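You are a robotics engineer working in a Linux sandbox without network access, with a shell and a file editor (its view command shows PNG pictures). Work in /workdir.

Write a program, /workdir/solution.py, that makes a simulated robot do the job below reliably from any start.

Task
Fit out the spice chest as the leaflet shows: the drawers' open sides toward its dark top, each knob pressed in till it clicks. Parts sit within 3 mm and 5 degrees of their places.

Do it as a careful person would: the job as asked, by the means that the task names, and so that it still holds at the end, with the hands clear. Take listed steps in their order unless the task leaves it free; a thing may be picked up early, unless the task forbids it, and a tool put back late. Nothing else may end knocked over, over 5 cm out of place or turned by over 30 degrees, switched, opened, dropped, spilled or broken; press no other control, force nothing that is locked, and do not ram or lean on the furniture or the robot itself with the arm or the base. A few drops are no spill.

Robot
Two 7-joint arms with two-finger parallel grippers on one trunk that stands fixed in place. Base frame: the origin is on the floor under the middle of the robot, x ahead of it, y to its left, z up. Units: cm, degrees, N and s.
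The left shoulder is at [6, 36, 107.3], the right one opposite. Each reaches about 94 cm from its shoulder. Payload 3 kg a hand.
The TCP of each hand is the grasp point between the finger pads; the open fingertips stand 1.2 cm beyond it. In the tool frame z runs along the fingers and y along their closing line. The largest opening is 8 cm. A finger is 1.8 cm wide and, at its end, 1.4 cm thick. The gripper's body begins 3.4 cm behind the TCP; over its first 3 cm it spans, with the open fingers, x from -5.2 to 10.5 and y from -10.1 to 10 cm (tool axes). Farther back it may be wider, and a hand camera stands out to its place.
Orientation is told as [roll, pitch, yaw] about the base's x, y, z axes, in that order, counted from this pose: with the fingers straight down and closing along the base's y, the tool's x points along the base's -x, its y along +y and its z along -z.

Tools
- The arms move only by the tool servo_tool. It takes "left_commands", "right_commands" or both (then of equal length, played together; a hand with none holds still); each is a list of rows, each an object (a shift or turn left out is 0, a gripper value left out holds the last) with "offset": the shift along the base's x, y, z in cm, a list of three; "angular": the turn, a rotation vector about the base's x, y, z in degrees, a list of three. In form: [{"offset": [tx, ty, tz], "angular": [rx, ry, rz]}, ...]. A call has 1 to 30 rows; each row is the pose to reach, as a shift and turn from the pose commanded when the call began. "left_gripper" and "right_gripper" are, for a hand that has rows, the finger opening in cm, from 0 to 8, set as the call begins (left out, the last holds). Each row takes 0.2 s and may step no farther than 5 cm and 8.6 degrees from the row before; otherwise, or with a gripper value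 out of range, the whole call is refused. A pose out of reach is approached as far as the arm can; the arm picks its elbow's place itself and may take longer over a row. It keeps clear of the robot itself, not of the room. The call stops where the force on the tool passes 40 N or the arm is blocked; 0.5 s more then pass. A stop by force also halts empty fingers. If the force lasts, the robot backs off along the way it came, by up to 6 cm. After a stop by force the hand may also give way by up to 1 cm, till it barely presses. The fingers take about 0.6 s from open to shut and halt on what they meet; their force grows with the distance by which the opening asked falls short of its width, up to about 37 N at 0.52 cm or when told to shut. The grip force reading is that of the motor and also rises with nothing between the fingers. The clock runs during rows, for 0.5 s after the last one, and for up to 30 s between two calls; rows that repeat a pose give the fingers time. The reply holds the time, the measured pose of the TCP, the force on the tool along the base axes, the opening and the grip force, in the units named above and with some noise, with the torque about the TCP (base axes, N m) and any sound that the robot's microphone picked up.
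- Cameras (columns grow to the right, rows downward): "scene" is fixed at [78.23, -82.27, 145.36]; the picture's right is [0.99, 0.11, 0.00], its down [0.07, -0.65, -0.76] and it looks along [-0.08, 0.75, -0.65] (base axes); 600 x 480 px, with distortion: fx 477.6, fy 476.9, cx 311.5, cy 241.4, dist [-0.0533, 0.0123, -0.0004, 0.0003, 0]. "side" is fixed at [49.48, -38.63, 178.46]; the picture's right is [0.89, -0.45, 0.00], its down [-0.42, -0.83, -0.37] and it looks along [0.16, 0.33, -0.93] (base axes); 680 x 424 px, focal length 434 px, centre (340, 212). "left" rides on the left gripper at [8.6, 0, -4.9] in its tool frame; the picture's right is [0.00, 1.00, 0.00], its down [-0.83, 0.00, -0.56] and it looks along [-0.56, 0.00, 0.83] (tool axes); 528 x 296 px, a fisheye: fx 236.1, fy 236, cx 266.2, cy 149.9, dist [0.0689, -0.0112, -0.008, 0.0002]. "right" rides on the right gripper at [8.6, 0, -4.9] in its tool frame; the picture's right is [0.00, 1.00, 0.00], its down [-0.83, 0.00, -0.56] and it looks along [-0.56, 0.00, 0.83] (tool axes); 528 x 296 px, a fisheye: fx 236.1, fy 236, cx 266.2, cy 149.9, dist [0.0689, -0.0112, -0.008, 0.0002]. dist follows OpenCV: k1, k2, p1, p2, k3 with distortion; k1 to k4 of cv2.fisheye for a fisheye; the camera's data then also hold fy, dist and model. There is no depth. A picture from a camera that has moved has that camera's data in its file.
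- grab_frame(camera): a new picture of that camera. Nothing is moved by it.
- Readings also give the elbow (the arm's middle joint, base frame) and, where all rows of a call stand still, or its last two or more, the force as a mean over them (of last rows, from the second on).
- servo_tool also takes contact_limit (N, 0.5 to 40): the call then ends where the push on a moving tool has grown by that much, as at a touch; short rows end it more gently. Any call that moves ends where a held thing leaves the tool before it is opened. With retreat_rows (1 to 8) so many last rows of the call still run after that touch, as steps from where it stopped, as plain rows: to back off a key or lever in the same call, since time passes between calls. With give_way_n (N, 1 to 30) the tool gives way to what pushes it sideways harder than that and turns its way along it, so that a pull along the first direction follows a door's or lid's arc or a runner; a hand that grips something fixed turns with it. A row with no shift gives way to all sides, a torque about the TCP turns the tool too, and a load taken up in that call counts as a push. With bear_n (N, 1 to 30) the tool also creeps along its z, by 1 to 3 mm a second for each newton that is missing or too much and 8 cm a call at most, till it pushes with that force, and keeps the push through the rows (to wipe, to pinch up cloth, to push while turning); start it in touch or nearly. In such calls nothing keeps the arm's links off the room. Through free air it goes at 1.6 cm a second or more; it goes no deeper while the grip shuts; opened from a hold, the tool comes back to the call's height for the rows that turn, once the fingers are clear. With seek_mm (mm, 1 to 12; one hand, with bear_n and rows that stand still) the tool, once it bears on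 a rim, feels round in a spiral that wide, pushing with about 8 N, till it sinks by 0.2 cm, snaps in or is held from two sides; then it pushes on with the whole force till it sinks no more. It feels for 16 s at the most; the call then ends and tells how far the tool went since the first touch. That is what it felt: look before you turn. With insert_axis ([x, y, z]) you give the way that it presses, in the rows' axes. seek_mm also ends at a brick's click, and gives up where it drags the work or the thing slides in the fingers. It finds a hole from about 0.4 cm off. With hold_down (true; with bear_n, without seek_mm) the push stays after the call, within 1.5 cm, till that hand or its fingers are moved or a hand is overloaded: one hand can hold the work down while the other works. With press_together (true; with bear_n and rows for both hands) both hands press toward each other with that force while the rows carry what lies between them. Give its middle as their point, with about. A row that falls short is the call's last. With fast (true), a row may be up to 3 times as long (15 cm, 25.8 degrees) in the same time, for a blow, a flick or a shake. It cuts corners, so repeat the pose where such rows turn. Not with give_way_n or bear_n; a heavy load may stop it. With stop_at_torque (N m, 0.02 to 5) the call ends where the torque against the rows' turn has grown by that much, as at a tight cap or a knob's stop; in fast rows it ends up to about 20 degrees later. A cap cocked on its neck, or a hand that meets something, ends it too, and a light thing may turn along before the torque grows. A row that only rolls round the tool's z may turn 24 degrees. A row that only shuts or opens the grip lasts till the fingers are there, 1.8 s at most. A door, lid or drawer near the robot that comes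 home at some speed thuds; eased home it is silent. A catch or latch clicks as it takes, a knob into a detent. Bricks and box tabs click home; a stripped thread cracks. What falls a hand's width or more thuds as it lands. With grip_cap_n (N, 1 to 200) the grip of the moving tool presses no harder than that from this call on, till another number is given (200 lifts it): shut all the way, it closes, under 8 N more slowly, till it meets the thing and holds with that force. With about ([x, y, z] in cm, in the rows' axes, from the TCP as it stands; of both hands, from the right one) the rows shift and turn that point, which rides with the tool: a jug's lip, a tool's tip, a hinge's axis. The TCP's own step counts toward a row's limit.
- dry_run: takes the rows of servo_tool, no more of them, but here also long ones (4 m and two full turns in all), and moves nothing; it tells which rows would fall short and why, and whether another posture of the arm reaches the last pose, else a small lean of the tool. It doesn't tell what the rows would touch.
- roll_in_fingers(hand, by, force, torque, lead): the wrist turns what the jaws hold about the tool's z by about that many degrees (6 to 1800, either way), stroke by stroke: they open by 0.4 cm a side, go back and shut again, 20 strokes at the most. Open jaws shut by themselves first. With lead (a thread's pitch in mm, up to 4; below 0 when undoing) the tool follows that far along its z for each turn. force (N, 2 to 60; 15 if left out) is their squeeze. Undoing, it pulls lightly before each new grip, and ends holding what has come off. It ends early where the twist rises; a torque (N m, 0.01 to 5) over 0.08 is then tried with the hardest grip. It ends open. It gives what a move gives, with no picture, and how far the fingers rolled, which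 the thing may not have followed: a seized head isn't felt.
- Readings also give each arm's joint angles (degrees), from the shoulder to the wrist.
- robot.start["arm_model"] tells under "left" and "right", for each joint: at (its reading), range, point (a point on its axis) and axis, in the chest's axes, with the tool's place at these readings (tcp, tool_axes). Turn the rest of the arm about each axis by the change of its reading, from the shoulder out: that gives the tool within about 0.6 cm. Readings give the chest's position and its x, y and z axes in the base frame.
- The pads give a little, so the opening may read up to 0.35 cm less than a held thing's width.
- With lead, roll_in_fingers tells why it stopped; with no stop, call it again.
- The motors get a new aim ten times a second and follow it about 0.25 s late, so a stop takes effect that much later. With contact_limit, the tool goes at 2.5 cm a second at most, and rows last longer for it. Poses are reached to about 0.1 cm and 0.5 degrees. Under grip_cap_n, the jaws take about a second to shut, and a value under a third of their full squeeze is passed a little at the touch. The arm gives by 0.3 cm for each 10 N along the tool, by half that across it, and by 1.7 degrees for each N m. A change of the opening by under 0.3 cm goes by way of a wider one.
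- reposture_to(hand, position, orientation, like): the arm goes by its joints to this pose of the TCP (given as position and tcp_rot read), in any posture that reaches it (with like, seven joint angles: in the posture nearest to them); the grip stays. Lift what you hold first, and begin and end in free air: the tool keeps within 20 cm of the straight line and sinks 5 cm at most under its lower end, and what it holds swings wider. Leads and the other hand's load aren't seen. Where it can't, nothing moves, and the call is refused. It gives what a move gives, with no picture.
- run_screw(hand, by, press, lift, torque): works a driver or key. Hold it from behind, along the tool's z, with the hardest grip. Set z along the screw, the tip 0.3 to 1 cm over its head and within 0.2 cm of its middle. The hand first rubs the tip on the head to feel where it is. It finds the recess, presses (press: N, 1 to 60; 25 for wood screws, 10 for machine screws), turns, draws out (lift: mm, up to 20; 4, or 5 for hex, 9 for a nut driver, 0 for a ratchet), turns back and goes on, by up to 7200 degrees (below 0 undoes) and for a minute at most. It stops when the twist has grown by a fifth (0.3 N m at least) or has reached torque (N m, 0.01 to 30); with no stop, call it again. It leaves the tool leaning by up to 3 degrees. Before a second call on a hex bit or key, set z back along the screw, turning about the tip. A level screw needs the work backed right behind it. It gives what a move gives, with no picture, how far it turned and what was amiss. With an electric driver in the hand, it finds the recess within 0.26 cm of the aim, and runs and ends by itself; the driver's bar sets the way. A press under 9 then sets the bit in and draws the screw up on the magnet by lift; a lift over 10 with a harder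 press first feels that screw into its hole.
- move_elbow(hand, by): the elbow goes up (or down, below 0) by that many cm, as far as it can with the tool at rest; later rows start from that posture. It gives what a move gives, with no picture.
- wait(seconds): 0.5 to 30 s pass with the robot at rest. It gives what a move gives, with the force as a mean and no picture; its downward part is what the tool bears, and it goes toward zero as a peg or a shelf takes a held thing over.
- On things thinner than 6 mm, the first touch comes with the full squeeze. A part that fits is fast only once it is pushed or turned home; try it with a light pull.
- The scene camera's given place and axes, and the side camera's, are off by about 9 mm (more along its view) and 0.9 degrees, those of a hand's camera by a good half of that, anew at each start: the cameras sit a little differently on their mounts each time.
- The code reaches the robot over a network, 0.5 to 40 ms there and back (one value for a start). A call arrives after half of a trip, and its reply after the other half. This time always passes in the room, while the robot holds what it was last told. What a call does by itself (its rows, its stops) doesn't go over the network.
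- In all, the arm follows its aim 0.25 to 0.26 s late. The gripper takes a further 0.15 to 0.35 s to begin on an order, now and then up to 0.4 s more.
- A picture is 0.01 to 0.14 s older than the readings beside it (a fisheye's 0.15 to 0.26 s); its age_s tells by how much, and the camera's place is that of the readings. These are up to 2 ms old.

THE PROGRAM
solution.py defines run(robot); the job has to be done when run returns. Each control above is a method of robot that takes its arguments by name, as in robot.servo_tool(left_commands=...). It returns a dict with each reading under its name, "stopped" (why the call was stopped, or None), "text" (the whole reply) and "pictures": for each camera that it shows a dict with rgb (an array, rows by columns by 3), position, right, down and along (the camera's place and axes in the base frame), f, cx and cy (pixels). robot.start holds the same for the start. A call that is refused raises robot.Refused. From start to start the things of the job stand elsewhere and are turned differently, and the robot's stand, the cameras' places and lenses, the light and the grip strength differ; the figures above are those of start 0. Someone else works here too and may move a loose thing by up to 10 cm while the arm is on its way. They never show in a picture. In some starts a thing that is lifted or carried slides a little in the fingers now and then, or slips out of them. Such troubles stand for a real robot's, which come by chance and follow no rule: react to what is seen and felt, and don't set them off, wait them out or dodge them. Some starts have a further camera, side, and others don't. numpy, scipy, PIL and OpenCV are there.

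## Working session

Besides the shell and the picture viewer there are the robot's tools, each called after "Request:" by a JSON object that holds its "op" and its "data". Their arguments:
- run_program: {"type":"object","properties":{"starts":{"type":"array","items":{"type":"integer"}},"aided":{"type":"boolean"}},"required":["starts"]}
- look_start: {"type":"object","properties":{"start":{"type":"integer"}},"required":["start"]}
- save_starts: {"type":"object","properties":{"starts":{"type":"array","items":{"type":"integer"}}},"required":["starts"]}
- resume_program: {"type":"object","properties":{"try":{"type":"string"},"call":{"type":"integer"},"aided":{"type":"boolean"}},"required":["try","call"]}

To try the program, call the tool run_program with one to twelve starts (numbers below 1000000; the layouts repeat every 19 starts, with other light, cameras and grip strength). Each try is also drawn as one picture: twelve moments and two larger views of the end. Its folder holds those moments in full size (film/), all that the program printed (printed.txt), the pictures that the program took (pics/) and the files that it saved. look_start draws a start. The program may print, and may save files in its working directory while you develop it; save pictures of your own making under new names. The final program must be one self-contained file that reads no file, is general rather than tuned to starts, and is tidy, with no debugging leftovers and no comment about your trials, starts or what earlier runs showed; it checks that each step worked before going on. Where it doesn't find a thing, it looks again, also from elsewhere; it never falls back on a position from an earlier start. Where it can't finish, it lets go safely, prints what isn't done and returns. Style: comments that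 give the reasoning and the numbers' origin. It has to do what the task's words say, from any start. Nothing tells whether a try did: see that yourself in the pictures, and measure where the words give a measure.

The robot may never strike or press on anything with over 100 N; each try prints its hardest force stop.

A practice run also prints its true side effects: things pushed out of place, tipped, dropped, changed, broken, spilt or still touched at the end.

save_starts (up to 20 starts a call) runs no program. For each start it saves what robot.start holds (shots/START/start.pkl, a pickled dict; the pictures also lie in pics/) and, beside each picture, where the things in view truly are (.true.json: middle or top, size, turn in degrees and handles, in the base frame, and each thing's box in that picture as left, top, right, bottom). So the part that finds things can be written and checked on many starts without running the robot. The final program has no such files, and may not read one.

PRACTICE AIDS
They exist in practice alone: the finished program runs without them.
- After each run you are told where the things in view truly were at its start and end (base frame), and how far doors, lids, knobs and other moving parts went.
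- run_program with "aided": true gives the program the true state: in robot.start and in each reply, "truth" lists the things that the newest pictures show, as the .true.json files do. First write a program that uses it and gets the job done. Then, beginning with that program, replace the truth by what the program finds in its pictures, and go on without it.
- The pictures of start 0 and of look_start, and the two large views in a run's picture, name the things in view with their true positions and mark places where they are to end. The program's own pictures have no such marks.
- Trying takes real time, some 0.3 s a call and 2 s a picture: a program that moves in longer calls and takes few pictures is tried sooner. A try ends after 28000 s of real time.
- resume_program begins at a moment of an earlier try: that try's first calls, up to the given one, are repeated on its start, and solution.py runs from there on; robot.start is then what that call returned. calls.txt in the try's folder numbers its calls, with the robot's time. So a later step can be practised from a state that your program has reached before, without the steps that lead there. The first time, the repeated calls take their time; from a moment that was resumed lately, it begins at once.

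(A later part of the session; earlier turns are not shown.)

```bash
cd /workdir; cat src/25_kit.py src/27_room.py
```

```text
FLOOR, RIM = 0.58, 7.58  # heights of the inside of the case's back panel and of its walls
DEPTH = 7.0  # height of every shelf, divider and drawer
SHELF_Y = 2.7  # the shelves' grooves lie this far to either side of the case's middle
REST_FLOOR = 0.7  # height of the bottom of the three slots in the rest


def case_shape():
    """The case lies on its back: 15.2 x 15.4 inside, walls 1.2 thick, a dark top and dark feet."""
    walls = [box(-8.8, 8.8, -8.9, 8.9, 0, FLOOR), box(-7.6, 7.6, -8.9, -7.7, FLOOR, RIM),
             box(-0.33, 0.33, 7.92, 8.9, FLOOR, RIM)]
    dark = [box(-9.53, 9.53, 8.9, 9.83, 0, 8.15)]
    for side in (-1, 1):
        walls += [box(side * 8.0, side * 8.8, -8.9, 8.9, FLOOR, RIM), box(side * 0.33, side * 7.6, 7.7, 8.9, FLOOR, RIM)]
        for y0, y1 in ((-8.9, -SHELF_Y - 0.43), (-SHELF_Y + 0.43, SHELF_Y - 0.43), (SHELF_Y + 0.43, 8.9)):
            walls.append(box(side * 7.6, side * 8.0, y0, y1, FLOOR, RIM))
        dark.append(box(side * 5.24, side * 8.8, -9.8, -8.9, 0, RIM))
    return Boards(walls, dark, spacing=0.6)


def shelf_shape(grooved_sides):
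    """15.9 x 0.8, with a groove 0.66 wide and 0.22 deep down the middle of the given faces."""
    web = [side * (0.18 if side in grooved_sides else 0.4) for side in (-1, 1)]
    return Boards([box(-7.95, -0.33, -0.4, 0.4, 0, DEPTH), box(0.33, 7.95, -0.4, 0.4, 0, DEPTH),
                   box(-7.95, 7.95, *web, 0, DEPTH)])


def drawer_shape(half_length):
    """A drawer stands on its back, with its red front up and its open side toward +y."""
    x, y, foot, front = half_length - 0.02, 2.23, 0.2, 5.8  # the back's edges are bevelled by `foot`
    sides = [box(side * x, side * (x - 0.48), -y, y, foot, front) for side in (-1, 1)]
    return Boards(sides + [box(-x, x, -y, -y + 0.4, foot, front), box(-x, x, -y, y, foot, 0.45)],
                  [box(-half_length, half_length, -2.26, 2.26, front, DEPTH)], holes=[(0, 0, 0.32)])


SHAPES = {
    'case': case_shape(),
    'lower shelf': shelf_shape((1,)),
    'upper shelf': shelf_shape((-1, 1)),
    'divider': Boards([box(-2.5, 2.5, -0.3, 0.3, 0, DEPTH)], spacing=0.3),
    'small drawer': drawer_shape(3.57),
    'wide drawer': drawer_shape(7.52),
    'knob': Turned([[(0, 0.3), (0.9, 0.33)], [(0.9, 0.64), (1.1, 0.63), (1.5, 0.42)],
                    [(1.5, 0.42), (2.0, 0.91), (2.6, 0.92), (2.85, 0.65), (3.0, 0.2)]]),
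    'rest': Boards([box(-6, 6, -8.5, 8.5, 0, REST_FLOOR)]
                   + [box(-6, 6, side * y0, side * y1, 0, 2.5) for side in (-1, 1) for y0, y1 in ((0.5, 5.5), (6.5, 8.5))],
                   spacing=0.6),
    'rack': Boards([box(-10.5, 10.5, -2.2, 2.2, 0, 1.9)], holes=[(4.2 * k, 0, 0.32) for k in range(-2, 3)],
                   spacing=0.6),
}
HEAD, HEAD_RADIUS, PEG = 2.3, 0.92, 0.9  # of a knob: height of its head's middle, its radius, its peg's length
LYING = 76  # degrees from upright, for a knob that lies on its head and its collar
BOARDS = ('lower shelf', 'upper shelf', 'divider')


class Thing:
    """A thing of the job, where it is believed to be."""

    def __init__(self, kind, frame):
        self.kind, self.shape, self.pose = kind, SHAPES[kind], frame
        self.centre, self.half = (self.shape.low + self.shape.high) / 2, (self.shape.high - self.shape.low) / 2
        self.radius = np.linalg.norm(self.half)
        self.host = None  # the case, once it is in there
        self.place = None  # its pose in the case, once it is on its way there
        self.signs = np.zeros(2)  # log odds that its -y and its +y face is open, or grooved
        self.lost = False  # it is not where `pose` says, and has yet to be found
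        self.home = False  # it has been felt to be all the way down in its place

    @property
    def middle(self):
        return to_world(self.pose, self.centre)

    @property
    def corners(self):
        return to_world(self.pose, list(itertools.product(*zip(self.shape.low, self.shape.high))))

    @property
    def top(self):
        """The point straight above its middle."""
        return self.middle + UP * (self.half / (np.abs(self.pose[2, :3]) + 1e-9)).min()

    @property
    def upright(self):
        return (abs(self.pose[2, 2]) if self.kind in BOARDS else self.pose[2, 2]) > 0.99

    @property
    def bounds(self):
        return np.array([[self.shape.low, self.shape.high]])

    def half_turn(self, axis):
        """A half turn about one of the axes through its middle, in its own frame."""
        return pose(self.centre) @ pose(turn=180 * np.eye(3)[axis]) @ pose(-self.centre)

    def symmetries(self):
        """The turns, in its own frame, that leave it as it was."""
        if self.kind == 'knob':
            return [level_pose(0, 0, 0, yaw) for yaw in range(0, 360, 30)]
        axes = {'lower shelf': (1,), 'upper shelf': (0, 1, 2), 'divider': (0, 1, 2)}.get(self.kind, ())
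        return [np.eye(4)] + [self.half_turn(axis) for axis in axes]

    def stances(self, rank):
        """Ways to leave it on the bench with its middle over the origin: upright, or one or two regrasps
        short of that.  The last resort is to leave it as it is turned."""
        if self.kind == 'knob':  # one that stands on its head is tipped until it rolls over
            turns = [[(0, 0, 0)], [(0, LYING, 0)], [(0, 115, 0)]]
        else:
            turns = [[(0, 0, 0)], [(0, 90, 0), (0, -90, 0)], [(90, 0, 0), (-90, 0, 0)] + [(180, 0, 0)] * ('drawer' in self.kind)]
        turns.append([turn_between(np.eye(4), self.pose)])
        frames = [pose(turn=turn) @ pose(-self.centre * [1, 1, rank > 0]) for turn in turns[rank]]
        return [shifted(frame, (TABLE - min(0, to_world(frame, self.shape.points)[:, 2].min())) * UP) for frame in frames]

    def better_stances(self):
        """All poses that are nearer to upright than its own."""
        ranks = [np.array([stance @ turn for stance in self.stances(rank) for turn in self.symmetries()]) for rank in range(3)]
        return np.vstack(ranks[:max(1, np.argmax([(frames[:, 2, :3] @ self.pose[2, :3]).max() for frames in ranks]))])

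    def bedded(self):
        """The pose in which it would lie on the bare bench, and how far it has to tip for that."""
        up, options = self.pose[2, :3], []
        for stance in self.stances(0) + self.stances(1) + self.stances(2) * (self.kind != 'knob'):
            for wanted in (stance @ self.symmetries())[:, 2, :3]:
                if self.kind == 'knob':  # it may have rolled any way about its axis
                    wanted = unit(up * [1, 1, 0]) * np.hypot(*wanted[:2]) + wanted[2] * UP
                angle = np.degrees(np.arccos(np.clip(up @ wanted, -1, 1)))
                turn = pose(np.r_[self.middle[:2], to_world(stance, self.centre)[2]], angle * unit(np.cross(self.pose[:3, :3] @ wanted, UP)))
                options.append((turn @ pose(-self.middle) @ self.pose, angle))
        return min(options, key=lambda option: option[1])

    def bed_down(self):
        """If it very nearly rests on the bench, take it that it does."""
        frame, angle = self.bedded()
        if angle < (14 if self.kind == 'knob' else 4.5) and abs(self.middle - to_world(frame, self.centre))[2] < 0.35:
            self.pose = frame

    def turn_round(self):
        """Exchange the beliefs about its two faces."""
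        self.pose, self.signs = self.pose @ self.half_turn(2), self.signs[::-1].copy()


# The leaflet's steps in their order, with the places of the parts in the case's frame.
STEPS = {'lower shelf': [pose((0, -SHELF_Y, FLOOR))],
         'upper shelf': [pose((0, SHELF_Y, FLOOR))],
         'divider': [level_pose(0, y, FLOOR, 90) for y in (0, 2 * SHELF_Y)],
         'small drawer': [pose((x, y, FLOOR)) for y in (0, 2 * SHELF_Y) for x in (-3.95, 3.95)],
         'wide drawer': [pose((0, -2 * SHELF_Y, FLOOR))]}
STEPS['knob'] = [place @ pose((0, 0, DEPTH - PEG)) for place in STEPS['small drawer'] + STEPS['wide drawer']]


def entry_of(kind):
    """How far above its seat a part meets its opening."""
    return PEG if kind == 'knob' else DEPTH


# The hand in the tool frame, from the stated spans and from pictures of it: body, the box on its
# back, camera, camera stalk, flange; then the three parts of each finger, shut.
HAND = np.array([box(-2.2, 2.2, -10.2, 10.2, -5.4, -3.4), box(-3.2, 3.2, -10.2, 10.2, -10.5, -5.4),
                 box(-5.3, -2, -2, 2, -8.5, -4.3), box(6.3, 10.8, -2, 2, -8.5, -3.3), box(2, 7, -1, 1, -10, -6),
                 box(-5.5, 5.5, -5.5, 5.5, -26, -10.5)]
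                + [box(-x, x, 0, side * y, z0, z1) for side in (-1, 1)
                   for x, y, z0, z1 in ((0.9, 1.5, -0.6, 1.2), (1.05, 2.3, -1.9, -0.6), (1.1, 3.0, -3.4, -1.9))])
FINGER_SIDE = np.repeat([0, -1, 1], [6, 3, 3])
FINGERS = FINGER_SIDE != 0
FINGERTIP = 1.2  # beyond the TCP


def hand_boxes(opening):
    """The hand's boxes for one opening, or for an array of them."""
    return HAND + np.multiply.outer(opening, FINGER_SIDE / 2)[..., None, None] * [0, 1, 0]


# ---------------------------------------------------------------------------------------------
# Room and reach.  A solid is a box in the base frame: its three axes, its middle and its half sides.
# ---------------------------------------------------------------------------------------------
def solids(boxes, frames):
    """Boxes (..., B, 2, 3) given in frames (..., 4, 4), as solids (..., B, 5, 3)."""
    axes = np.swapaxes(frames[..., :3, :3], -1, -2)
    middles = boxes.mean(axis=-2) @ axes + frames[..., None, :3, 3]
    result = np.empty(middles.shape[:-1] + (5, 3), np.float32)
    result[..., :3, :], result[..., 3, :] = axes[..., None, :, :], middles
    result[..., 4, :] = (boxes[..., 1, :] - boxes[..., 0, :]) / 2
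    return result


NOTHING = np.empty((0, 5, 3), np.float32)


def solids_of(things):
    return np.concatenate([solids(thing.shape.boxes, thing.pose) for thing in things] + [NOTHING])


def grown(shapes, margin):
    result = shapes.copy()
    result[..., 4, :] += margin
    return result


def gaps(groups, others, enough=3.0):
    """For each group of solids (N, B, 5, 3), the least gap to any of the others (M, 5, 3), by
    separating axes; negative where they overlap.  Gaps over `enough` are not worked out."""
    result = np.full(len(groups), enough)
    spans = [(np.abs(shapes[..., :3, :]) * shapes[..., 4, :, None]).sum(axis=-2) for shapes in (groups, others)]
    near = np.ones(groups.shape[:2] + (len(others),), bool)
    for k in range(3):
        near &= np.abs(groups[:, :, None, 3, k] - others[:, 3, k]) < spans[0][:, :, None, k] + spans[1][:, k] + enough
    group, member, other = np.nonzero(near)
    first, second = groups[group, member], others[other]
    turn = first[:, :3] @ second[:, :3].transpose(0, 2, 1)
    size, a, b = np.abs(turn), first[:, 4], second[:, 4]
    way = np.einsum('nij,nj->ni', first[:, :3], second[:, 3] - first[:, 3])
    gap = np.maximum((np.abs(way) - a - np.einsum('nij,nj->ni', size, b)).max(axis=1),
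                     (np.abs(np.einsum('ni,nij->nj', way, turn)) - b - np.einsum('ni,nij->nj', a, size)).max(axis=1))
    for i, j in itertools.product(range(3), repeat=2):
        (i1, i2), (j1, j2) = ((i + 1) % 3, (i + 2) % 3), ((j + 1) % 3, (j + 2) % 3)
        apart = (np.abs(way[:, i2] * turn[:, i1, j] - way[:, i1] * turn[:, i2, j]) - a[:, i1] * size[:, i2, j]
                 - a[:, i2] * size[:, i1, j] - b[:, j1] * size[:, i, j2] - b[:, j2] * size[:, i, j1])
        sine = np.hypot(turn[:, i1, j], turn[:, i2, j])
        gap = np.maximum(gap, np.where(sine > 0.05, apart / (sine + 1e-9), -np.inf))
    np.minimum.at(result, group, gap)
    return result


def block(*limits):
    return solids(box(*limits)[None], np.eye(4))


BENCH_TOP = block(45, 130, -130, 80, TABLE - 20, TABLE)
LEAFLET = block(100, 130, -130, 80, TABLE, 102)  # it leans away at the back of the bench


def walls_at(left):
    """What stands round the bench: the leaflet, and the wall on the left, which runs on past the robot."""
    return np.concatenate([LEAFLET, block(-10, 130, left, 90, TABLE, 200)])


SHOULDER = {'left': np.array([6, 36, 107.3]), 'right': np.array([6, -36, 107.3])}
# The wrist lies 20.7 behind the TCP and 8.8 off the tool's axis, toward the shoulder, and the arm
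# stretches until it is 71.9 from the shoulder.
WRIST_BACK, WRIST_OFF, STRETCH = 20.7, 8.8, 71.7
FOLDED = 42  # with the wrist nearer than this, the elbow swings back and may go out to the wall
UPPER_ARM, FOREARM, CRANK = 32.7, 39.3, np.radians(12)  # the forearm's axis passes above the elbow joint
ROLL_MIDDLE, ROLL_RANGE = {'left': -45, 'right': 45}, 152  # the last joint's, counted from the wrist's side
MOST_LEAN = 55  # of the tool; up to here these figures agree with the arm's readings


def posture(side, tools):
    """For tool poses: the wrist's place, the last joint's turn from its middle, and the tool's lean."""
    axis = tools[..., :3, 2]
    back = tools[..., :3, 3] - WRIST_BACK * axis
    inward = SHOULDER[side] - back - [0, 0, 10]  # the forearm bends down onto the tool, not up
    inward = unit(inward - (inward * axis).sum(axis=-1, keepdims=True) * axis)
    roll = np.degrees(np.arctan2((inward * tools[..., :3, 1]).sum(axis=-1), (inward * tools[..., :3, 0]).sum(axis=-1)))
    return back + WRIST_OFF * inward, wrapped(roll - ROLL_MIDDLE[side]), np.degrees(np.arccos(np.clip(-axis[..., 2], -1, 1)))


def stretch(side, tools):
    return np.linalg.norm(posture(side, tools)[0] - SHOULDER[side], axis=-1)


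def upright_stretch(side, points):
    """The stretch with the fingers straight down at these points."""
    way = np.asarray(points) - SHOULDER[side]
    return np.hypot(np.hypot(way[..., 0], way[..., 1]) - WRIST_OFF, way[..., 2] + WRIST_BACK)


def strain(side, tools, most_lean=MOST_LEAN):
    """What tool poses cost: leaning, and nearness to the arm's limits.  Infinite beyond them."""
    wrist, roll, lean = posture(side, tools)
    length = np.linalg.norm(wrist - SHOULDER[side], axis=-1)
    cost = (lean / 25) ** 2 + ramp(length, STRETCH - 2.2, STRETCH) + ramp(np.abs(roll), ROLL_RANGE - 40, ROLL_RANGE)
    return np.where((length > STRETCH) | (length < FOLDED) | (np.abs(roll) > ROLL_RANGE) | (lean > most_lean), np.inf, cost)


def swivel_of(side, tool, elbow):
    """How far the elbow has swung about the line from the shoulder to the wrist, from its highest place."""
    line = unit(posture(side, tool)[0] - SHOULDER[side])
    level = unit(np.cross(UP, line))
    return np.arctan2(level @ (elbow - SHOULDER[side]), np.cross(line, level) @ (elbow - SHOULDER[side]))


def arm_solids(side, tools, opening, swivel=0.0):
    """Hand, wrist and forearm at tool poses (N, 4, 4), with the margins that they have to keep."""
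    hand = grown(solids(hand_boxes(opening), tools), np.where(FINGERS, 0.05, 0.4)[:, None])
    axis, wrist = tools[:, :3, 2], posture(side, tools)[0]
    for _ in range(2):  # the wrist lies in the plane of the forearm and the tool's axis
        line, length = unit(wrist - SHOULDER[side]), np.linalg.norm(wrist - SHOULDER[side], axis=1, keepdims=True)
        level = unit(np.cross(UP, line))
        angle = np.arccos(np.clip((length ** 2 + FOREARM ** 2 - UPPER_ARM ** 2) / (2 * length * FOREARM), -1, 1)) + CRANK
        forearm = np.sin(angle) * (np.cos(swivel) * np.cross(line, level) + np.sin(swivel) * level) - np.cos(angle) * line
        hinge = unit(np.cross(axis, forearm))
        wrist = tools[:, :3, 3] - WRIST_BACK * axis + WRIST_OFF * np.cross(hinge, axis)
    frames = np.tile(np.eye(4), (2, len(tools), 1, 1))
    for frame, along in zip(frames, (forearm, np.cross(hinge, axis))):
        frame[:, :3] = np.stack([along, hinge, np.cross(along, hinge), wrist], axis=2)
    # The forearm ends in a plate on the side toward the other arm; at the elbow it bulges the other way.
    inner = {'left': -1, 'right': 1}[side]
    forearm = np.array([box(14, 44, -5.5, 5.5, -5.5, 5.5), box(-4.5, 24, 0, 12 * inner, -4.5, 4.5),
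                        box(34, 42, 0, -10.5 * inner, -3, 3)])
    return np.concatenate([hand, solids(forearm, frames[0]), solids(box(-13, 4.5, -5.5, 5.5, -8, 5)[None], frames[1])], axis=1)
```

```bash
cd /workdir; cat src/50_arm.py src/60_grips.py
```

```text
# ---------------------------------------------------------------------------------------------
# Arms
# ---------------------------------------------------------------------------------------------
DOWNWARD = pose(turn=(0, 180, 0))  # the tool at roll, pitch and yaw 0
ROW_SHIFT, ROW_TURN = 4.6, 8.0  # a little under what servo_tool allows for one row
MOST_SWIVEL = np.radians(10)  # takes the elbow up to 4 cm aside


class Mishap(Exception):
    """A step did not go as planned.  The things round `place` have to be looked at again."""

    def __init__(self, message, place=None):
        super().__init__(message)
        self.place = place


def tool_pose(position, yaw, lean=(0, 0)):
    """Fingers down, turned by `yaw`, then leant by a rotation vector about the base's x and y."""
    return pose(position, (*lean, 0)) @ pose(turn=(0, 0, yaw)) @ DOWNWARD


def tool_angles(side, tool):
    """The lean and yaw of tool_pose(), with the yaw unwound to the turn that this arm would make."""
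    up = -tool[:3, 2]
    lean = unit(np.array([-up[1], up[0]])) * np.degrees(np.arccos(np.clip(up[2], -1, 1)))
    yaw = yaw_of(pose(turn=(*-lean, 0)) @ tool @ DOWNWARD)
    outward = tool[:3, 3] - SHOULDER[side]
    middle = np.degrees(np.arctan2(outward[1], outward[0])) + ROLL_MIDDLE[side] + posture(side, tool)[1]
    return np.r_[lean, middle + wrapped(yaw - middle)]


def backed_off(tool, distance):
    """The tool drawn off a thing between its fingers, as steeply upward as they allow."""
    return shifted(tool, distance * unit(UP - tool[2, 1] * tool[:3, 1]))


def between(first, second, share):
    step = pose(turn=share * turn_between(first, second))
    result = step @ first
    result[:3, 3] = first[:3, 3] + share * (second[:3, 3] - first[:3, 3])
    return result


def nearest_on(path, frame):
    """The pose along a path of poses that comes nearest to this one's place."""
    points = np.array(path)[:, :3, 3]
    legs = np.diff(points, axis=0)
    shares = np.clip(((frame[:3, 3] - points[:-1]) * legs).sum(axis=1) / ((legs ** 2).sum(axis=1) + 1e-9), 0, 1)
    k = np.linalg.norm(points[:-1] + shares[:, None] * legs - frame[:3, 3], axis=1).argmin()
    return between(path[k], path[k + 1], shares[k])


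class Hand:
    """One arm: its last readings, the pose that it was last told, and what it holds."""

    def __init__(self, robot, side):
        self.robot, self.side, self.camera, self.other = robot, side, Camera(), None
        self.held, self.hold, self.width = None, None, 0.0  # a thing, its pose in the tool frame, its width there
        self.failures = []  # tool poses at which something went wrong
        self.clicked = False  # since this was last cleared
        self.read(robot.start)
        self.aim = self.tool.copy()

    def read(self, reply):
        self.reply = reply
        self.tool = np.eye(4)
        self.tool[:3, :3] = Rotation.from_euler('xyz', reply[self.side + '_tcp_rot'], degrees=True).as_matrix()
        self.tool[:3, 3] = reply[self.side + '_position']
        self.tool = self.tool @ DOWNWARD
        self.swivel = swivel_of(self.side, self.tool, reply[self.side + '_elbow'])
        self.force = np.array(reply[self.side + '_force'], float)
        self.opening = reply[self.side + '_opening']
        self.clicked |= 'snap' in reply['text']
        if self.held:
            thing, before = self.held, self.held.middle
            thing.pose = self.tool @ self.hold
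            if self.opening < self.width - 0.35 or 'left the tool' in reply['text']:
                self.held, self.aim, thing.lost = None, self.tool.copy(), True
                way = before - thing.middle  # the hand has gone on by some 10 cm before a loss is noticed
                thing.pose = shifted(thing.pose, min(10, np.linalg.norm(way)) * unit(way))
                thing.pose[2, 3] += TABLE - thing.corners[:, 2].min()
                raise Mishap(f'the {thing.kind} slipped out of the fingers', thing.middle)

    def call(self, control, **arguments):
        try:
            self.read(control(**arguments))
        except self.robot.Refused as refusal:
            raise Mishap(f'a move was refused: {refusal}') from None

    def play(self, poses, opening=None, **options):
        """Send poses as rows.  Returns why the arm stopped early, or None."""
        for start in range(0, len(poses), 30):
            part = poses[start:start + 30]
            rows = {self.side + '_commands': [
                {'offset': (row[:3, 3] - self.aim[:3, 3]).tolist(), 'angular': turn_between(self.aim, row).tolist()}
                for row in part]}
            if opening is not None:
                rows[self.side + '_gripper'] = float(opening)
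            self.call(self.robot.servo_tool, **rows, **options)
            stopped, text = self.reply['stopped'], self.reply['text']
            if "on the row's line" in text:
                self.aim = nearest_on([self.aim] + part, self.tool)
            elif stopped or 'bear_n' in options or 'out of reach' in text:  # the robot now counts from where it is
                self.aim = self.tool.copy()
            else:
                self.aim = part[-1].copy()
                continue
            return stopped if stopped or start + 30 >= len(poses) else self.move(poses[-1], **options)
        return None

    def route(self, stops, pace, here):
        """Rows from a pose through the stops, easing in and out of each leg."""
        rows = []
        for stop in stops:
            first, last = (np.r_[frame[:3, 3], tool_angles(self.side, frame)] for frame in (here, stop))
            change = last - first
            turn = np.linalg.norm(change[3:5]) + abs(change[5])
            count = int(np.ceil(max(np.linalg.norm(change[:3]) / ROW_SHIFT, turn / ROW_TURN, 1e-3) / pace))
            shares = [1] if count == 1 else (np.arange(count + 1) + 0.5).clip(0, count) / count
            for share in shares:
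                state = first + share * change
                rows.append(tool_pose(state[:3], state[5], state[3:5]))
            here = stop
        return rows

    def move(self, *stops, pace=1.0, **options):
        return self.play(self.route(stops, pace, self.aim), **options)

    def roam(self, stops, opening, wall):
        """A long move.  As the wrist turns, the arm lets its elbow drift aside by up to 1 cm a row, toward
        the wall or down onto the things.  So it goes in stages, and the elbow is raised in between."""
        rows = self.route(stops, 1.0, self.aim)
        while rows:
            count = int(max(4, gaps(self.solids(), wall, 15.0)[0]))
            if stopped := self.play(rows[:count], opening):
                return stopped
            if abs(self.swivel) > MOST_SWIVEL:
                self.call(self.robot.move_elbow, hand=self.side, by=20)
            rows, opening = self.route(rows[count:count + 1], 1.05, self.aim) + rows[count + 1:], None
        return None

    def pause(self):
        """Let the arm come to rest.  Rows count from the pose last commanded, which is not reported,
        so `aim` is drawn toward the readings: only in part where sticking joints explain the miss."""
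        self.read(self.robot.wait(seconds=0.5))
        shift, turn = self.tool[:3, 3] - self.aim[:3, 3], turn_between(self.aim, self.tool)
        self.aim = between(self.aim, self.tool, 0.3 if np.linalg.norm(shift) < 0.3 and np.linalg.norm(turn) < 1 else 1)

    def settle(self, target):
        """Go to a pose as exactly as the joints allow."""
        self.move(target, pace=0.4)
        for _ in range(2):
            self.pause()
            if np.linalg.norm(target[:2, 3] - self.tool[:2, 3]) < 0.12:
                break
            self.move(target)

    def creep(self, depth, force):
        """Straight down until a touch.  A stop acts 0.25 s late, so the rows are only 1 mm long."""
        steps = np.linspace(0, depth, min(30, int(np.ceil(depth / 0.1))) + 1)[1:]
        return self.play([shifted(self.aim, -step * UP) for step in steps], contact_limit=force)

    def set_opening(self, opening):
        return self.play([self.aim], opening=opening)

    def look(self):
        """A picture, once the arm has come to rest: it is up to 0.26 s older than its readings."""
        self.pause()
        picture = self.robot.grab_frame(camera=self.side)['pictures'][self.side]
        return View(picture, self.camera, (self.tool, self.opening), (self.other.tool, self.other.opening))

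    def reluctance(self, tools):
        """An added cost for tool poses like those that have failed, so that another way is tried."""
        cost = 0.0
        for failure in self.failures:
            near = np.linalg.norm(tools[..., :3, 3] - failure[:3, 3], axis=-1) < 2
            cost = cost + 1.5 * near * ((tools[..., :3, :3] * failure[:3, :3]).sum(axis=(-1, -2)) > 2.9)
        return cost

    def solids(self, tools=None, opening=None):
        """The arm and what it holds: where it is, or at other poses with the elbow raised."""
        tools, swivel = (self.tool[None], self.swivel) if tools is None else (np.array(tools), 0.0)
        parts = [arm_solids(self.side, tools, max(self.opening, opening or 0), swivel)]
        if self.held:
            parts.append(solids(self.held.bounds, tools @ self.hold))
        return np.concatenate(parts, axis=1)


# ---------------------------------------------------------------------------------------------
# Choosing grips and viewpoints
# ---------------------------------------------------------------------------------------------
TILTS = np.radians(np.arange(-60, 61, 7.5))
PAD = np.array([[x, 0, z] for x in (-0.6, 0, 0.6) for z in (-0.4, 0, 0.4, 0.8)])  # points well within a finger pad
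PAD_CORNERS = np.array([[x, 0, 1.0] for x in (-0.7, 0.7)])  # all that a leaning finger gets onto a flat board


def frame_of(origin, closing, ahead):
    result = np.eye(4)
    result[:3, :3], result[:3, 3] = np.array([np.cross(closing, ahead), closing, ahead]).T, origin
    return result


def fan(origin, closing, inward, tilts=TILTS):
    """Tool poses at one point, tilted about the closing line, and both ways round."""
    return [frame_of(origin, way * closing, np.cos(tilt) * inward + np.sin(tilt) * np.cross(closing, inward))
            for tilt in tilts for way in (-1, 1)]


def board_grips(thing):
    """Across any side that fits between the fingers, from any of the four faces in between."""
    axes, tools, widths, costs = np.eye(3), [], [], []
    for closing, outer, along in itertools.permutations(range(3)):
        if thing.half[closing] > 3.65:
            continue
        furthest = max(0.0, thing.half[along] - 0.9)
        for side, shift, depth in itertools.product((-1, 1), np.unique(np.linspace(-furthest, furthest, 7)),
                                                    (-1.0, -0.8, -0.55, -0.2, 0.2, 0.6, 1.0)):
            origin = thing.centre + side * (thing.half[outer] - depth) * axes[outer] + shift * axes[along]
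            poses = fan(origin, axes[closing], -side * axes[outer])
            tools += poses
            widths += [2 * thing.half[closing]] * len(poses)
            # Best is the middle, across the thickness, with the pads just all on the wood.
            costs += [0.2 * abs(shift) + 0.8 * abs(depth - 0.6) + 1.5 * (closing != 1)] * len(poses)
    tools, widths, costs = np.array(tools), np.array(widths), np.array(costs)

    def touching(spots):
        """How many of these spots lie on wood, on the finger that has fewer."""
        pads = spots + np.multiply.outer(np.outer((-1, 1), widths / 2 - 0.25), axes[1])[..., None, :]
        pads = pads @ tools[:, :3, :3].transpose(0, 2, 1) + tools[:, None, :3, 3]
        on_wood = depth_in(thing.shape.boxes, pads.reshape(-1, 3)).max(axis=1) > 0
        return on_wood.reshape(pads.shape[:3]).sum(axis=2).min(axis=0)

    area = touching(PAD)
    keep = (area >= 3) | (touching(PAD_CORNERS) > 0) & (widths > 1) & (thing.kind in BOARDS)
    keep &= gaps(solids(HAND[~FINGERS], tools), solids_of([thing]), 0.6) > 0.4
    return tools[keep], widths[keep], (costs + 0.06 * (len(PAD) - area) + 1.0 * (area < 3))[keep]


def knob_grips(thing):
    """Across the head, which may lie a little beyond the middle of the pads."""
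    tools, costs = [], []
    for angle in np.radians(np.arange(0, 180, 15)):
        for tool in fan((0, 0, HEAD), np.array([np.cos(angle), np.sin(angle), 0]), -UP, np.radians(np.arange(-165, 166, 7.5))):
            for aside, short in ((0, 0.15), (0, 0.45), (0, 0.75), (-0.35, 0.7), (0.35, 0.7)):
                tools.append(tool @ pose((aside, 0, -short)))
                costs.append(2 * short ** 2 + 2 * abs(aside))
    return np.array(tools), np.full(len(tools), 2 * HEAD_RADIUS), np.array(costs)


def case_grips(thing):
    """Across a wall, clear of its grooves and of the feet; or, as when it is full, across a foot or
    the strip of the top that stands proud of the walls."""
    ways = []
    for normal, inner, outer in (((1, 0, 0), 7.6, 8.8), ((-1, 0, 0), 7.6, 8.8), ((0, -1, 0), 7.7, 8.9), ((0, 1, 0), 7.7, 9.83)):
        ways += [(np.multiply(normal, (inner + outer) / 2) + shift * np.cross(UP, normal) + (RIM - 0.8) * UP,
                  normal, outer - inner, 0.1 * abs(shift)) for shift in (-4.2, 0, 4.2)]
    ways += [((x, 9.365, RIM + FINGERTIP + 0.12), (0, 1, 0), 0.93, 2 + 0.1 * abs(x)) for x in (-7, -3.5, 0, 3.5, 7)]
    ways += [((x, -9.95, RIM - 0.8), (1, 0, 0), 3.56, 2) for x in (-7.02, 7.02)]
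    grips = [(tool, width, cost) for origin, closing, width, cost in ways
             for tool in fan(origin, np.array(closing, float), -UP, TILTS[5:-5])]
    return tuple(map(np.array, zip(*grips)))


@functools.cache
def grips_of(kind):
    """The ways to hold a kind of thing: tool poses in its frame, its width there, and their costs."""
    return {'knob': knob_grips, 'case': case_grips}.get(kind, board_grips)(Thing(kind, np.eye(4)))


def opening_for(width):
    return np.minimum(8.0, width + 1.5)


# Where each hand waits, and the room that it then takes from the other one, which has to pass under it.
PARKED = {'left': tool_pose((56, 38, 103), 0), 'right': tool_pose((54, -50, 103), 0)}
TAKEN = {side: grown(arm_solids(other, np.array([shifted(PARKED[other], -drop * UP) for drop in (0, 8)]), 8.0), 2.0).reshape(-1, 5, 3)
         for side, other in (('left', 'right'), ('right', 'left'))}


def crowding(side, tools, widths, obstacles):
    """What nearness to other things costs a hand that is about to shut, or has just opened."""
    arms = arm_solids(side, tools, opening_for(widths))
    gap = gaps(arms, obstacles, 0.8)
    return np.where((gap < 0) | (gaps(arms, np.concatenate([BENCH_TOP, TAKEN[side]]), 0.1) < 0), np.inf, 2 * (1 - gap / 0.8) ** 2)


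# Tool poses with the fingertips at the origin.
POKES = np.array([tool_pose((0, 0, 0), yaw, lean * level_pose(0, 0, 0, angle)[:2, 0]) @ pose((0, 0, -FINGERTIP))
                  for yaw in range(0, 360, 15) for lean in (0, 15, 30, 45) for angle in range(0, 360 if lean else 1, 45)])


def poking(hand, tools, obstacles):
    """What tool poses cost a hand with shut fingers."""
    return strain(hand.side, tools) + crowding(hand.side, tools, np.full(len(tools), -1.5), obstacles)


# `pick` and `grip` are tool poses in the thing's frame: before and after the fingers shut.
Plan = collections.namedtuple('Plan', 'cost hand thing pick grip width goal')


class Holds:
    """The grips by which a hand can take a thing where it is, or the one in which it has it.  With
    `ends`, only those in which it could be brought to one of these poses, turned about the vertical."""

    def __init__(self, hand, thing, obstacles, ends=None):
        self.hand, self.thing, self.obstacles = hand, thing, obstacles
        if hand.held is thing:
            self.picks = self.grips = inverse(hand.hold)[None]
            self.widths, self.costs = np.array([hand.width]), np.zeros(1)
            return
        grips, widths, costs = grips_of(thing.kind)
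        picks = grips
        if thing.kind in STEPS and thing.kind != 'knob' and upright_stretch(hand.side, thing.middle) > STRETCH - 1:
            # Leaning adds reach.  A part may be taken askew, since it tips into line as the fingers shut;
            # a board has 6 degrees of play in the rest.
            some = np.flatnonzero((widths < 5) & (costs < 1))
            for skew in (-4, 4) if thing.kind in BOARDS else (-10, -5, 5, 10):
                picks = np.concatenate([picks, grips[some] @ pose(turn=(skew, 0, 0))])
                grips, widths = np.concatenate([grips, grips[some]]), np.r_[widths, widths[some]]
                costs = np.r_[costs, costs[some] + 0.25 * abs(skew)]
        tools = thing.pose @ picks
        costs = costs + strain(hand.side, tools) + hand.reluctance(tools)
        if ends is not None:
            costs[(np.array(ends)[:, 2, :3] @ grips[:, :3, 2].T).min(axis=0) > -np.cos(np.radians(MOST_LEAN))] = np.inf
        open_ = np.isfinite(costs)
        costs[open_] += crowding(hand.side, tools[open_], widths[open_], obstacles)
        keep = np.isfinite(costs)
        self.picks, self.grips, self.widths, self.costs = picks[keep], grips[keep], widths[keep], costs[keep]

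    def best(self, goals, extra=0.0, spare=0.0, most_lean=MOST_LEAN):
        """The cheapest grip that also brings the thing to one of the goals, or at least to `spare`
        above it.  `extra` is each goal's own cost."""
        side = self.hand.side
        tools = shifted(np.array(goals)[:, None] @ self.grips, spare * UP)
        costs = self.costs + strain(side, tools, most_lean) + self.hand.reluctance(tools) + np.reshape(extra, (-1, 1))
        costs = np.where(stretch(side, shifted(tools, 6 * UP)) > STRETCH, np.inf, costs).ravel()  # it comes from above
        tools, order, best = tools.reshape(-1, 4, 4), np.argsort(costs), None
        for start in range(0, min(3000, np.isfinite(costs).sum()), 150):
            batch = order[start:start + 150]
            if best and costs[batch[0]] >= best.cost:
                break
            total = costs[batch] + crowding(side, tools[batch], self.widths[batch % len(self.grips)], self.obstacles)
            if total.min() < (best.cost if best else np.inf):
                goal, k = divmod(batch[total.argmin()], len(self.grips))
                best = Plan(total.min(), self.hand, self.thing, self.picks[k], self.grips[k], self.widths[k], goals[goal])
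        return best


def cheapest(plans):
    return min(filter(None, plans), key=lambda plan: plan.cost, default=None)


def meeting(part, tools, obstacles, place):
    """The cost and pose of the best way for a part to be in both hands near a place: both lean alike,
    toward each other.  `tools` gives, for each side, its grip and opening."""
    left, right = (tools[side][0][:3, 2] for side in ('left', 'right'))
    middle = frame_of(np.mean([grip[:3, 3] for grip, _ in tools.values()], axis=0), unit(right - left), unit(left + right))
    frames = np.array([tool_pose(place + shift, yaw, (0, -lean)) for yaw in range(-75, 76, 15) for lean in (0, 15)
                       for shift in itertools.product((0, 5), (-8, 0, 8), (0, 4, 8))]) @ inverse(middle)
    costs, arms = 0.1 * (frames[:, :3, 3] - place)[:, 2], []
    for side, (grip, opening) in tools.items():
        costs += strain(side, frames @ grip) + 0.01 * strain(side, shifted(frames @ grip, 7 * UP))
        arms.append(arm_solids(side, frames @ grip, opening))
        costs[gaps(np.concatenate([arms[-1], solids(part.bounds, frames)], axis=1), obstacles) < 2.5] = np.inf
    for k in np.argsort(costs)[:min(20, np.isfinite(costs).sum())]:
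        if gaps(arms[0][k, None], arms[1][k])[0] > 1.5:
            return costs[k], frames[k]
    return np.inf, None


def passing(holds, seats, place):
    """Plans for the giver and the taker that pass a part on in the air, into a grip that can bring it
    to one of the seats, or at least stand it upright."""
    part, giver, taker = holds.thing, holds.hand, holds.hand.other
    grips, widths, costs = grips_of(part.kind)
    tools = np.array(seats)[:, None] @ grips
    lean = posture(taker.side, tools)[2].min(axis=0)
    costs = costs + np.minimum(strain(taker.side, tools, 32).min(axis=0), np.where(lean < 46, 4 + (lean / 25) ** 2, np.inf))
    useful = np.argsort(costs)[:min(600, np.isfinite(costs).sum())]
    hands = [solids(hand_boxes(opening_for(widths[useful])), grips[useful] @ pose((0, 0, -back))) for back in (0, 4, 8)]
    pairs = []
    for k in np.argsort(holds.costs)[:60]:
        apart = np.degrees(np.arccos(np.clip(grips[useful, :3, 2] @ holds.grips[k, :3, 2], -1, 1)))
        room = gaps(np.concatenate(hands, axis=1), solids(hand_boxes(opening_for(holds.widths[k])), holds.grips[k]))
        total = holds.costs[k] + costs[useful] + 2 * (apart / 50) ** 2 - 0.5 * room
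        total[(room < 1.5) | (apart < 45) | (apart > 2 * MOST_LEAN)] = np.inf
        pairs += [(total[n], k, useful[n]) for n in np.argsort(total)[:3] if np.isfinite(total[n])]
    options = []
    for total, k, n in sorted(pairs)[:30]:
        both = {giver.side: (holds.grips[k], opening_for(holds.widths[k])), taker.side: (grips[n], opening_for(widths[n]))}
        cost, frame = meeting(part, both, holds.obstacles, place)
        if frame is not None:
            cost += holds.costs[k] + costs[n] + taker.reluctance(frame @ grips[n]) + giver.reluctance(frame @ holds.grips[k])
            options.append((Plan(cost, giver, part, holds.picks[k], holds.grips[k], holds.widths[k], frame),
                            Plan(cost, taker, part, grips[n], grips[n], widths[n], frame)))
    return min(options, key=lambda plans: plans[0].cost, default=None)


def view_table():
    """Places for a hand camera round a target at the origin, and tool poses that aim it there."""
    mount = frame_of((8.6, 0, -4.9), unit(np.array([-0.83, 0, -0.56])), unit(np.array([-0.56, 0, 0.83])))
    eyes, tools = [], []
    for azimuth, zenith, distance in itertools.product(range(0, 360, 20), (12, 30, 44, 56, 64), (21, 26, 31, 37)):
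        sight = level_pose(0, 0, 0, azimuth) @ pose(turn=(0, zenith, 0)) @ pose((0, 0, distance)) @ DOWNWARD
        eyes.append(sight[:3, 3])
        tools.append([sight @ pose(turn=(0, 0, roll)) @ inverse(mount) for roll in range(0, 360, 30)])
    return np.array(eyes), np.array(tools)


EYES, VIEW_TOOLS = view_table()
CLUTTER = block(45, 130, -130, 80, TABLE, TABLE + 10)  # where anything may be, even unseen


def viewpoint(hand, target, merits, obstacles):
    """The cost and tool pose of this hand's best view of a target, given a merit for each of EYES."""
    tools = shifted(VIEW_TOOLS, target)
    way = np.linalg.norm(tools[..., :3, 3] - hand.tool[:3, 3], axis=-1)
    way += 0.1 * np.abs(posture(hand.side, tools)[1] - posture(hand.side, hand.tool)[1])
    across = ramp(-np.sign(SHOULDER[hand.side][1]) * tools[..., 1, 3], 20, 40)  # it would fence the other arm in
    costs = (0.08 * strain(hand.side, tools, 50) + hand.reluctance(tools) + 0.004 * way + 2 * across - merits[:, None]).ravel()
    tools, order = tools.reshape(-1, 4, 4), np.argsort(costs)
    for start in range(0, np.isfinite(costs).sum(), 100):
        batch = order[start:start + 100]
        clear = batch[gaps(hand.solids(tools[batch], 8.0), np.concatenate([obstacles, CLUTTER, TAKEN[hand.side]])) > 2.0]
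        if len(clear):
            return costs[clear[0]], tools[clear[0]]
    return np.inf, None
```

```bash
cd /workdir; cat src/70_station.py
```

```text
# ---------------------------------------------------------------------------------------------
# Getting about, and keeping track of the things on the bench
# ---------------------------------------------------------------------------------------------
# In the order in which they are looked for: what is found earlier explains edges for the later.
KIT = {'case': 1, 'wide drawer': 1, 'small drawer': 4, 'rack': 1, 'lower shelf': 1, 'upper shelf': 1, 'rest': 1,
       'divider': 2, 'knob': 5}
# The left hand's tour, which the right one mirrors: x, y, z, yaw, lean about x and y.  Together the
# pictures show all of the bench within reach from several sides.
TOUR = ((58, 33, 101, 0, 0, 0), (66, 36, 100, 85, 0, 0), (75, 26, 101, 0, 0, 15), (70, 36, 100, -95, 0, 0),
        (80, 30, 101, -180, 0, -18), (80, 6, 102, -200, -8, -22), (70, 10, 99, -110, 0, 0), (62, 4, 98, -20, 0, 8))
QUARTERS = [np.array([x, y]) for x in (66, 84) for y in (-32, 0, 32)]  # middles of the bench's parts
CLEARANCE = 1.5  # on the way; the arm cuts corners by up to 1 cm
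SURE = 4.0  # log odds; more than any one picture can give


def raised(side, tool, height):
    """The tool lifted to a height, and drawn toward the shoulder as far as its reach then demands."""
    tool = shifted(tool, max(0.0, height - tool[2, 3]) * UP)
    inward = unit((SHOULDER[side] - tool[:3, 3]) * [1, 1, 0])
    return shifted(tool, 1.1 * max(0.0, stretch(side, tool) - STRETCH - 0.1) * inward)


def toward(direction, distance=24):
    """Merits for viewpoint(): best is to look from this direction and distance."""
    return 3 * (unit(EYES) @ unit(np.asarray(direction, float)) - 1) - 0.01 * np.abs(np.linalg.norm(EYES, axis=1) - distance)


class Station:
    """Both arms and all things of the job."""

    def __init__(self, robot):
        self.hands = [Hand(robot, 'left'), Hand(robot, 'right')]
        self.hands[0].other, self.hands[1].other = self.hands[::-1]
        self.things = [Thing(kind, np.eye(4)) for kind, number in KIT.items() for _ in range(number)]
        for thing in self.things:
            thing.lost = True
        self.case, self.rest = self.all('case')[0], self.all('rest')[0]
        # The bench's front edge, and the walls: until they are seen, as near as a parked hand allows.
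        self.front, self.walls = None, walls_at(50)
        self.tours = self.reviews = 0  # each new one looks from other places than the last

    def all(self, *kinds):
        return [thing for thing in self.things if thing.kind in kinds]

    @property
    def scene(self):
        return [thing for thing in self.things if not thing.lost]

    @property
    def standing(self):
        """What is neither in a hand nor fitted into the case."""
        return [thing for thing in self.things if not thing.host and all(hand.held is not thing for hand in self.hands)]

    def obstacles(self, *but, fitted=True):
        things = [thing for thing in self.standing if thing not in but] + [thing for thing in self.things if thing.host and fitted]
        return np.concatenate([solids_of(things), self.walls])

    def carry_along(self):
        """Keep the fitted parts with the case."""
        for thing in self.things:
            if thing.host:
                thing.pose = thing.host.pose @ thing.place

    def way(self, hand, target, opening):
        """Stops on a free way to the target: straight, or up, across and down, as low as may be."""
        fixed, arm = np.concatenate([self.obstacles()[:-len(self.walls)], BENCH_TOP]), hand.other.solids()[0]

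        def clear(start, end, least):
            body = hand.solids([start] + hand.route([end], 0.4, start), opening)
            apart = np.minimum(gaps(body, arm) - 1.8, gaps(body, self.walls) + 0.3)
            return gaps(body, fixed, CLEARANCE).min() >= least - 0.1 and apart.min() >= min(0, apart[0] - 0.1)

        at_start, at_end = gaps(hand.solids([hand.aim, target], opening), fixed, CLEARANCE)
        for height in (0, 82, 85, 88, 90, 92, 94, 97, 100, 104, 110):
            first, last = raised(hand.side, hand.aim, height), raised(hand.side, target, height)
            if clear(first, last, CLEARANCE) and clear(hand.aim, first, at_start) and clear(last, target, at_end):
                return [stop for stop, end in ((first, hand.aim), (last, target)) if height > end[2, 3]] + [target]
        return None

    def travel(self, hand, target, opening=None, ask=True):
        """Go by a free way.  With `ask`, the other hand gives way if it has to."""
        stops = self.way(hand, target, opening)
        if not stops and ask and not hand.other.held:
            if not self.tries(self.park, hand.other, False):
                self.park(hand, False)
                self.park(hand.other, False)
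            stops = self.way(hand, target, opening)
        stopped = hand.roam(stops, opening, self.walls[1:]) if stops else 'no way is free'
        if stopped or np.linalg.norm(hand.tool[:3, 3] - target[:3, 3]) > 1 or np.linalg.norm(turn_between(hand.tool, target)) > 3:
            hand.failures.append(target)
            raise Mishap(f'the {hand.side} hand did not arrive: {stopped or "out of reach"}')

    @staticmethod
    def tries(move, *arguments):
        """Make a move that the job can do without.  Tells whether it worked."""
        try:
            move(*arguments)
        except Mishap:
            return False
        return True

    def park(self, hand, ask=True):
        if np.linalg.norm(hand.tool[:3, 3] - PARKED[hand.side][:3, 3]) > 1:
            self.travel(hand, PARKED[hand.side], ask=ask)

    def clear_for(self, hand, tools):
        """Send the other hand away if it would be close to this one at these poses."""
        if gaps(hand.solids(tools), hand.other.solids()[0]).min() < 2.5:
            self.park(hand.other, not hand.held)

    def look_at(self, target, merits):
        """A picture by whichever free hand gets the better view; as a list, empty if neither can."""
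        options = [(*viewpoint(hand, target, merits, self.obstacles()), hand) for hand in self.hands if not hand.held]
        _, tool, hand = min(options, key=lambda option: option[0])
        if tool is None:
            return []
        if np.linalg.norm(hand.other.tool[:2, 3] - target[:2]) < 22:
            self.park(hand.other)
        return [hand.look()] if self.tries(self.travel, hand, tool, 8.0) else []

    def look_round(self, place, azimuths):
        target = np.r_[place[:2], TABLE + 4]
        return [view for azimuth in np.radians(azimuths)
                for view in self.look_at(target, toward([np.cos(azimuth), np.sin(azimuth), 1.6], 30))]

    def tour(self):
        views, offset = [], level_pose(0, 0, 0, 140 * self.tours)[:3, 0] * 2.5 * (self.tours > 0)
        self.tours += 1
        self.park(self.hands[1])
        for hand, sign in zip(self.hands, (1, -1)):
            for x, y, z, yaw, about_x, about_y in TOUR:
                tool = tool_pose(offset + (x, sign * y, z), sign * yaw, (sign * about_x, about_y))
                if not hand.held and self.tries(self.travel, hand, tool, 8.0):
                    views.append(hand.look())
            self.park(hand)
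        return views

    def survey(self):
        """Find everything, and correct the cameras' mounts on it."""
        views = self.tour()
        learn_bench(views)
        front, left = bench_edges(views)
        self.walls = walls_at(left - 0.5)
        frame = calibrate_on_case(views)
        if frame is None:
            raise Mishap('the case is not to be seen')
        self.front, self.case.pose, self.case.lost = front, frame, False
        for _ in range(2):  # the more is found, the better the mounts are known, and the more is found
            fit([sliding(thing) for thing in self.scene], views, self.scene, (3, 2, 1.2), True)
            self.take_stock(views, BENCH)
        fit([sliding(thing) for thing in self.scene], views, self.scene, (1.5, 1), True)
        self.tell_faces(views)
        for thing in self.things:
            if thing.lost:
                raise Mishap(f'the {thing.kind} is not to be seen', self.case.middle)

    def vacant(self, kind):
        fitted = [thing.middle for thing in self.all(kind) if thing.host]
        return [place for place in STEPS[kind]
                if all(np.linalg.norm(Thing(kind, self.case.pose @ place).middle - middle) > 1 for middle in fitted)]

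    def take_stock(self, views, region, places=()):
        """Look for all that is lost: as it was laid out in the region, and fallen round the places."""
        if self.case.lost:
            self.find_case(views, region)
        for kind in KIT:
            # The shelves differ only by one groove, which tell_faces() reads.
            lost = [thing for thing in self.all(*(BOARDS[:2] if 'shelf' in kind else [kind])) if thing.lost]
            if not lost or kind in ('case', 'lower shelf'):
                continue
            known, area = self.scene, region
            shelves = [thing for thing in known if 'shelf' in thing.kind and thing in self.standing]
            if kind in ('rest', 'divider') and shelves and region is BENCH:
                area = around(shelves[0].middle, 18)
            guesses = (knob_guesses(views, area, known, len(lost), False) if kind == 'knob'
                       else upright_guesses(kind, views, area, known, len(lost)))
            guesses += [[self.case.pose @ thing.place] for thing in lost if thing.place is not None]
            options = rated(kind, guesses, views, known, sliding)
            for place in places if kind not in ('rest', 'rack') else ():
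                if sum(merit > CERTAIN and not overlaps(thing, known) for merit, thing in options) < len(lost):
                    guesses = (knob_guesses(views, around(place, 24), known, len(lost), True) if kind == 'knob'
                               else fallen_guesses(kind, views, place, self.front, known, 6 + 4 * len(lost)))
                    # With twice the freedom a fit always gains a little.
                    options += [(merit - 0.05, thing) for merit, thing in rated(kind, guesses, views, known, tumbling)]
            for merit, found in sorted(options, key=lambda option: -option[0]):
                if lost and merit > BELIEVED[kind] - 0.08 * bool(places) and not overlaps(found, self.scene):
                    thing = min(lost, key=lambda thing: np.linalg.norm(thing.middle - found.middle))
                    thing.pose, thing.lost, thing.signs = found.pose, False, np.zeros(2)
                    lost.remove(thing)
                    thing.bed_down()
                    self.note_if_in(thing)

    def note_if_in(self, part):
        """A part that has slipped over its opening may well have dropped into it."""
        if part.place is not None:
            seated = Thing(part.kind, self.case.pose @ part.place)
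            offset, lined_up = part.middle - seated.middle, np.abs(part.pose[:3, :3].T @ seated.pose[:3, :3]).diagonal()
            if (np.linalg.norm(offset[:2]) < 0.6 and offset[2] < entry_of(part.kind) - 0.3
                    and (part.pose[2, 2] > 0.95 if part.kind == 'knob' else lined_up.min() > 0.99)):
                part.host, part.pose = self.case, seated.pose
            else:
                part.place = None

    def find_case(self, views, region):
        trials, before = [], self.case.pose
        for frame in itertools.chain(*case_guesses(views, region)):
            self.case.pose = frame
            trials.append((self.confirm(self.case, views_of(frame[:3, 3], views)), self.case.pose))
        merit, frame = max(trials, key=lambda trial: trial[0], default=(0, None))
        self.case.lost = merit < BELIEVED['case']
        self.case.pose = before if self.case.lost else frame
        self.carry_along()

    def tell_faces(self, views):
        """Settle which side of each drawer is open, and which face of which shelf has no groove."""
        things = [thing for thing in self.standing if not thing.lost and ('drawer' in thing.kind or 'shelf' in thing.kind)]
        for thing in things:
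            read_faces(thing, views, self.scene)
        lower, upper = self.all(*BOARDS[:2])
        for thing in things:
            for side, slant in ((-1, 0), (1, 0), (-1, 0.7), (1, 0.7), (-1, -0.7), (1, -0.7), (None, 0)):
                if thing is lower and upper in things and upper.signs.min() < lower.signs.min():
                    lower.pose, upper.pose, lower.signs, upper.signs = upper.pose, lower.pose, upper.signs, lower.signs
                if thing.signs[0] > thing.signs[1]:
                    thing.turn_round()
                plain = thing is not lower or upper not in things or lower.signs[0] < min(0, upper.signs.min()) - SURE
                if thing is upper or side is None or plain and thing.signs[1] - thing.signs[0] > SURE:
                    break
                for view in self.look_at(thing.middle, toward(thing.pose[:3, :3] @ [slant, side, 0] + 0.8 * UP)):
                    for seen in things:
                        read_faces(seen, [view], self.scene)

    def confirm(self, thing, views, span=1.2):
        """Correct a thing's place from close views, and tell how well they then bear it out."""
        start, trials = thing.pose, []
        for search in (False, True):
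            thing.pose = start
            if search:
                align(sliding(thing), views, self.scene, (span, span, 0, 0, 0, 6 * (thing.kind != 'knob')))
            self.carry_along()
            fit([sliding(thing, 0.5, 4)], views, self.scene, (2, 1.2, 1.0))
            self.carry_along()
            trials.append((rating(thing, views, self.scene) - 0.02 * search, thing.pose))
        merit, frame = max(trials, key=lambda trial: trial[0])
        thing.pose = frame if merit > 0.8 * DOUBTED[thing.kind] else start
        self.carry_along()
        return merit

    def expect(self, thing, views):
        """As confirm(), for a thing that has to be there before the hand may go on."""
        if self.confirm(thing, views) < DOUBTED[thing.kind]:
            thing.lost = True
            raise Mishap(f'the {thing.kind} is not where it was', thing.middle)

    def check_round(self, place, views):
        """Correct the things round a place, and note those that the views do not bear out."""
        for thing in self.standing:
            if not thing.lost and np.linalg.norm(thing.middle[:2] - place[:2]) < 24:
                merit = self.confirm(thing, views)
                thing.lost = merit < DOUBTED[thing.kind] and support(thing, views, self.scene)[1] > 30

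    def review(self, place):
        """Look at a place again and correct what is known there.  While a thing is missing, look from
        more sides, and at last over the whole bench."""
        azimuths = np.array([120, 240, 180, 50, 310]) + 12 * (self.reviews % 3 - 1)
        self.reviews += 1
        views = self.look_round(place, azimuths[:2])
        self.check_round(place, views)
        if any(thing.lost for thing in self.things):
            views += self.look_round(place, azimuths[2:])
            self.check_round(place, views)
            self.take_stock(views, around(place, 24), [place])
        if any(thing.lost for thing in self.things):
            views += self.tour()
            self.take_stock(views, BENCH, QUARTERS)
        self.tell_faces(views)
```

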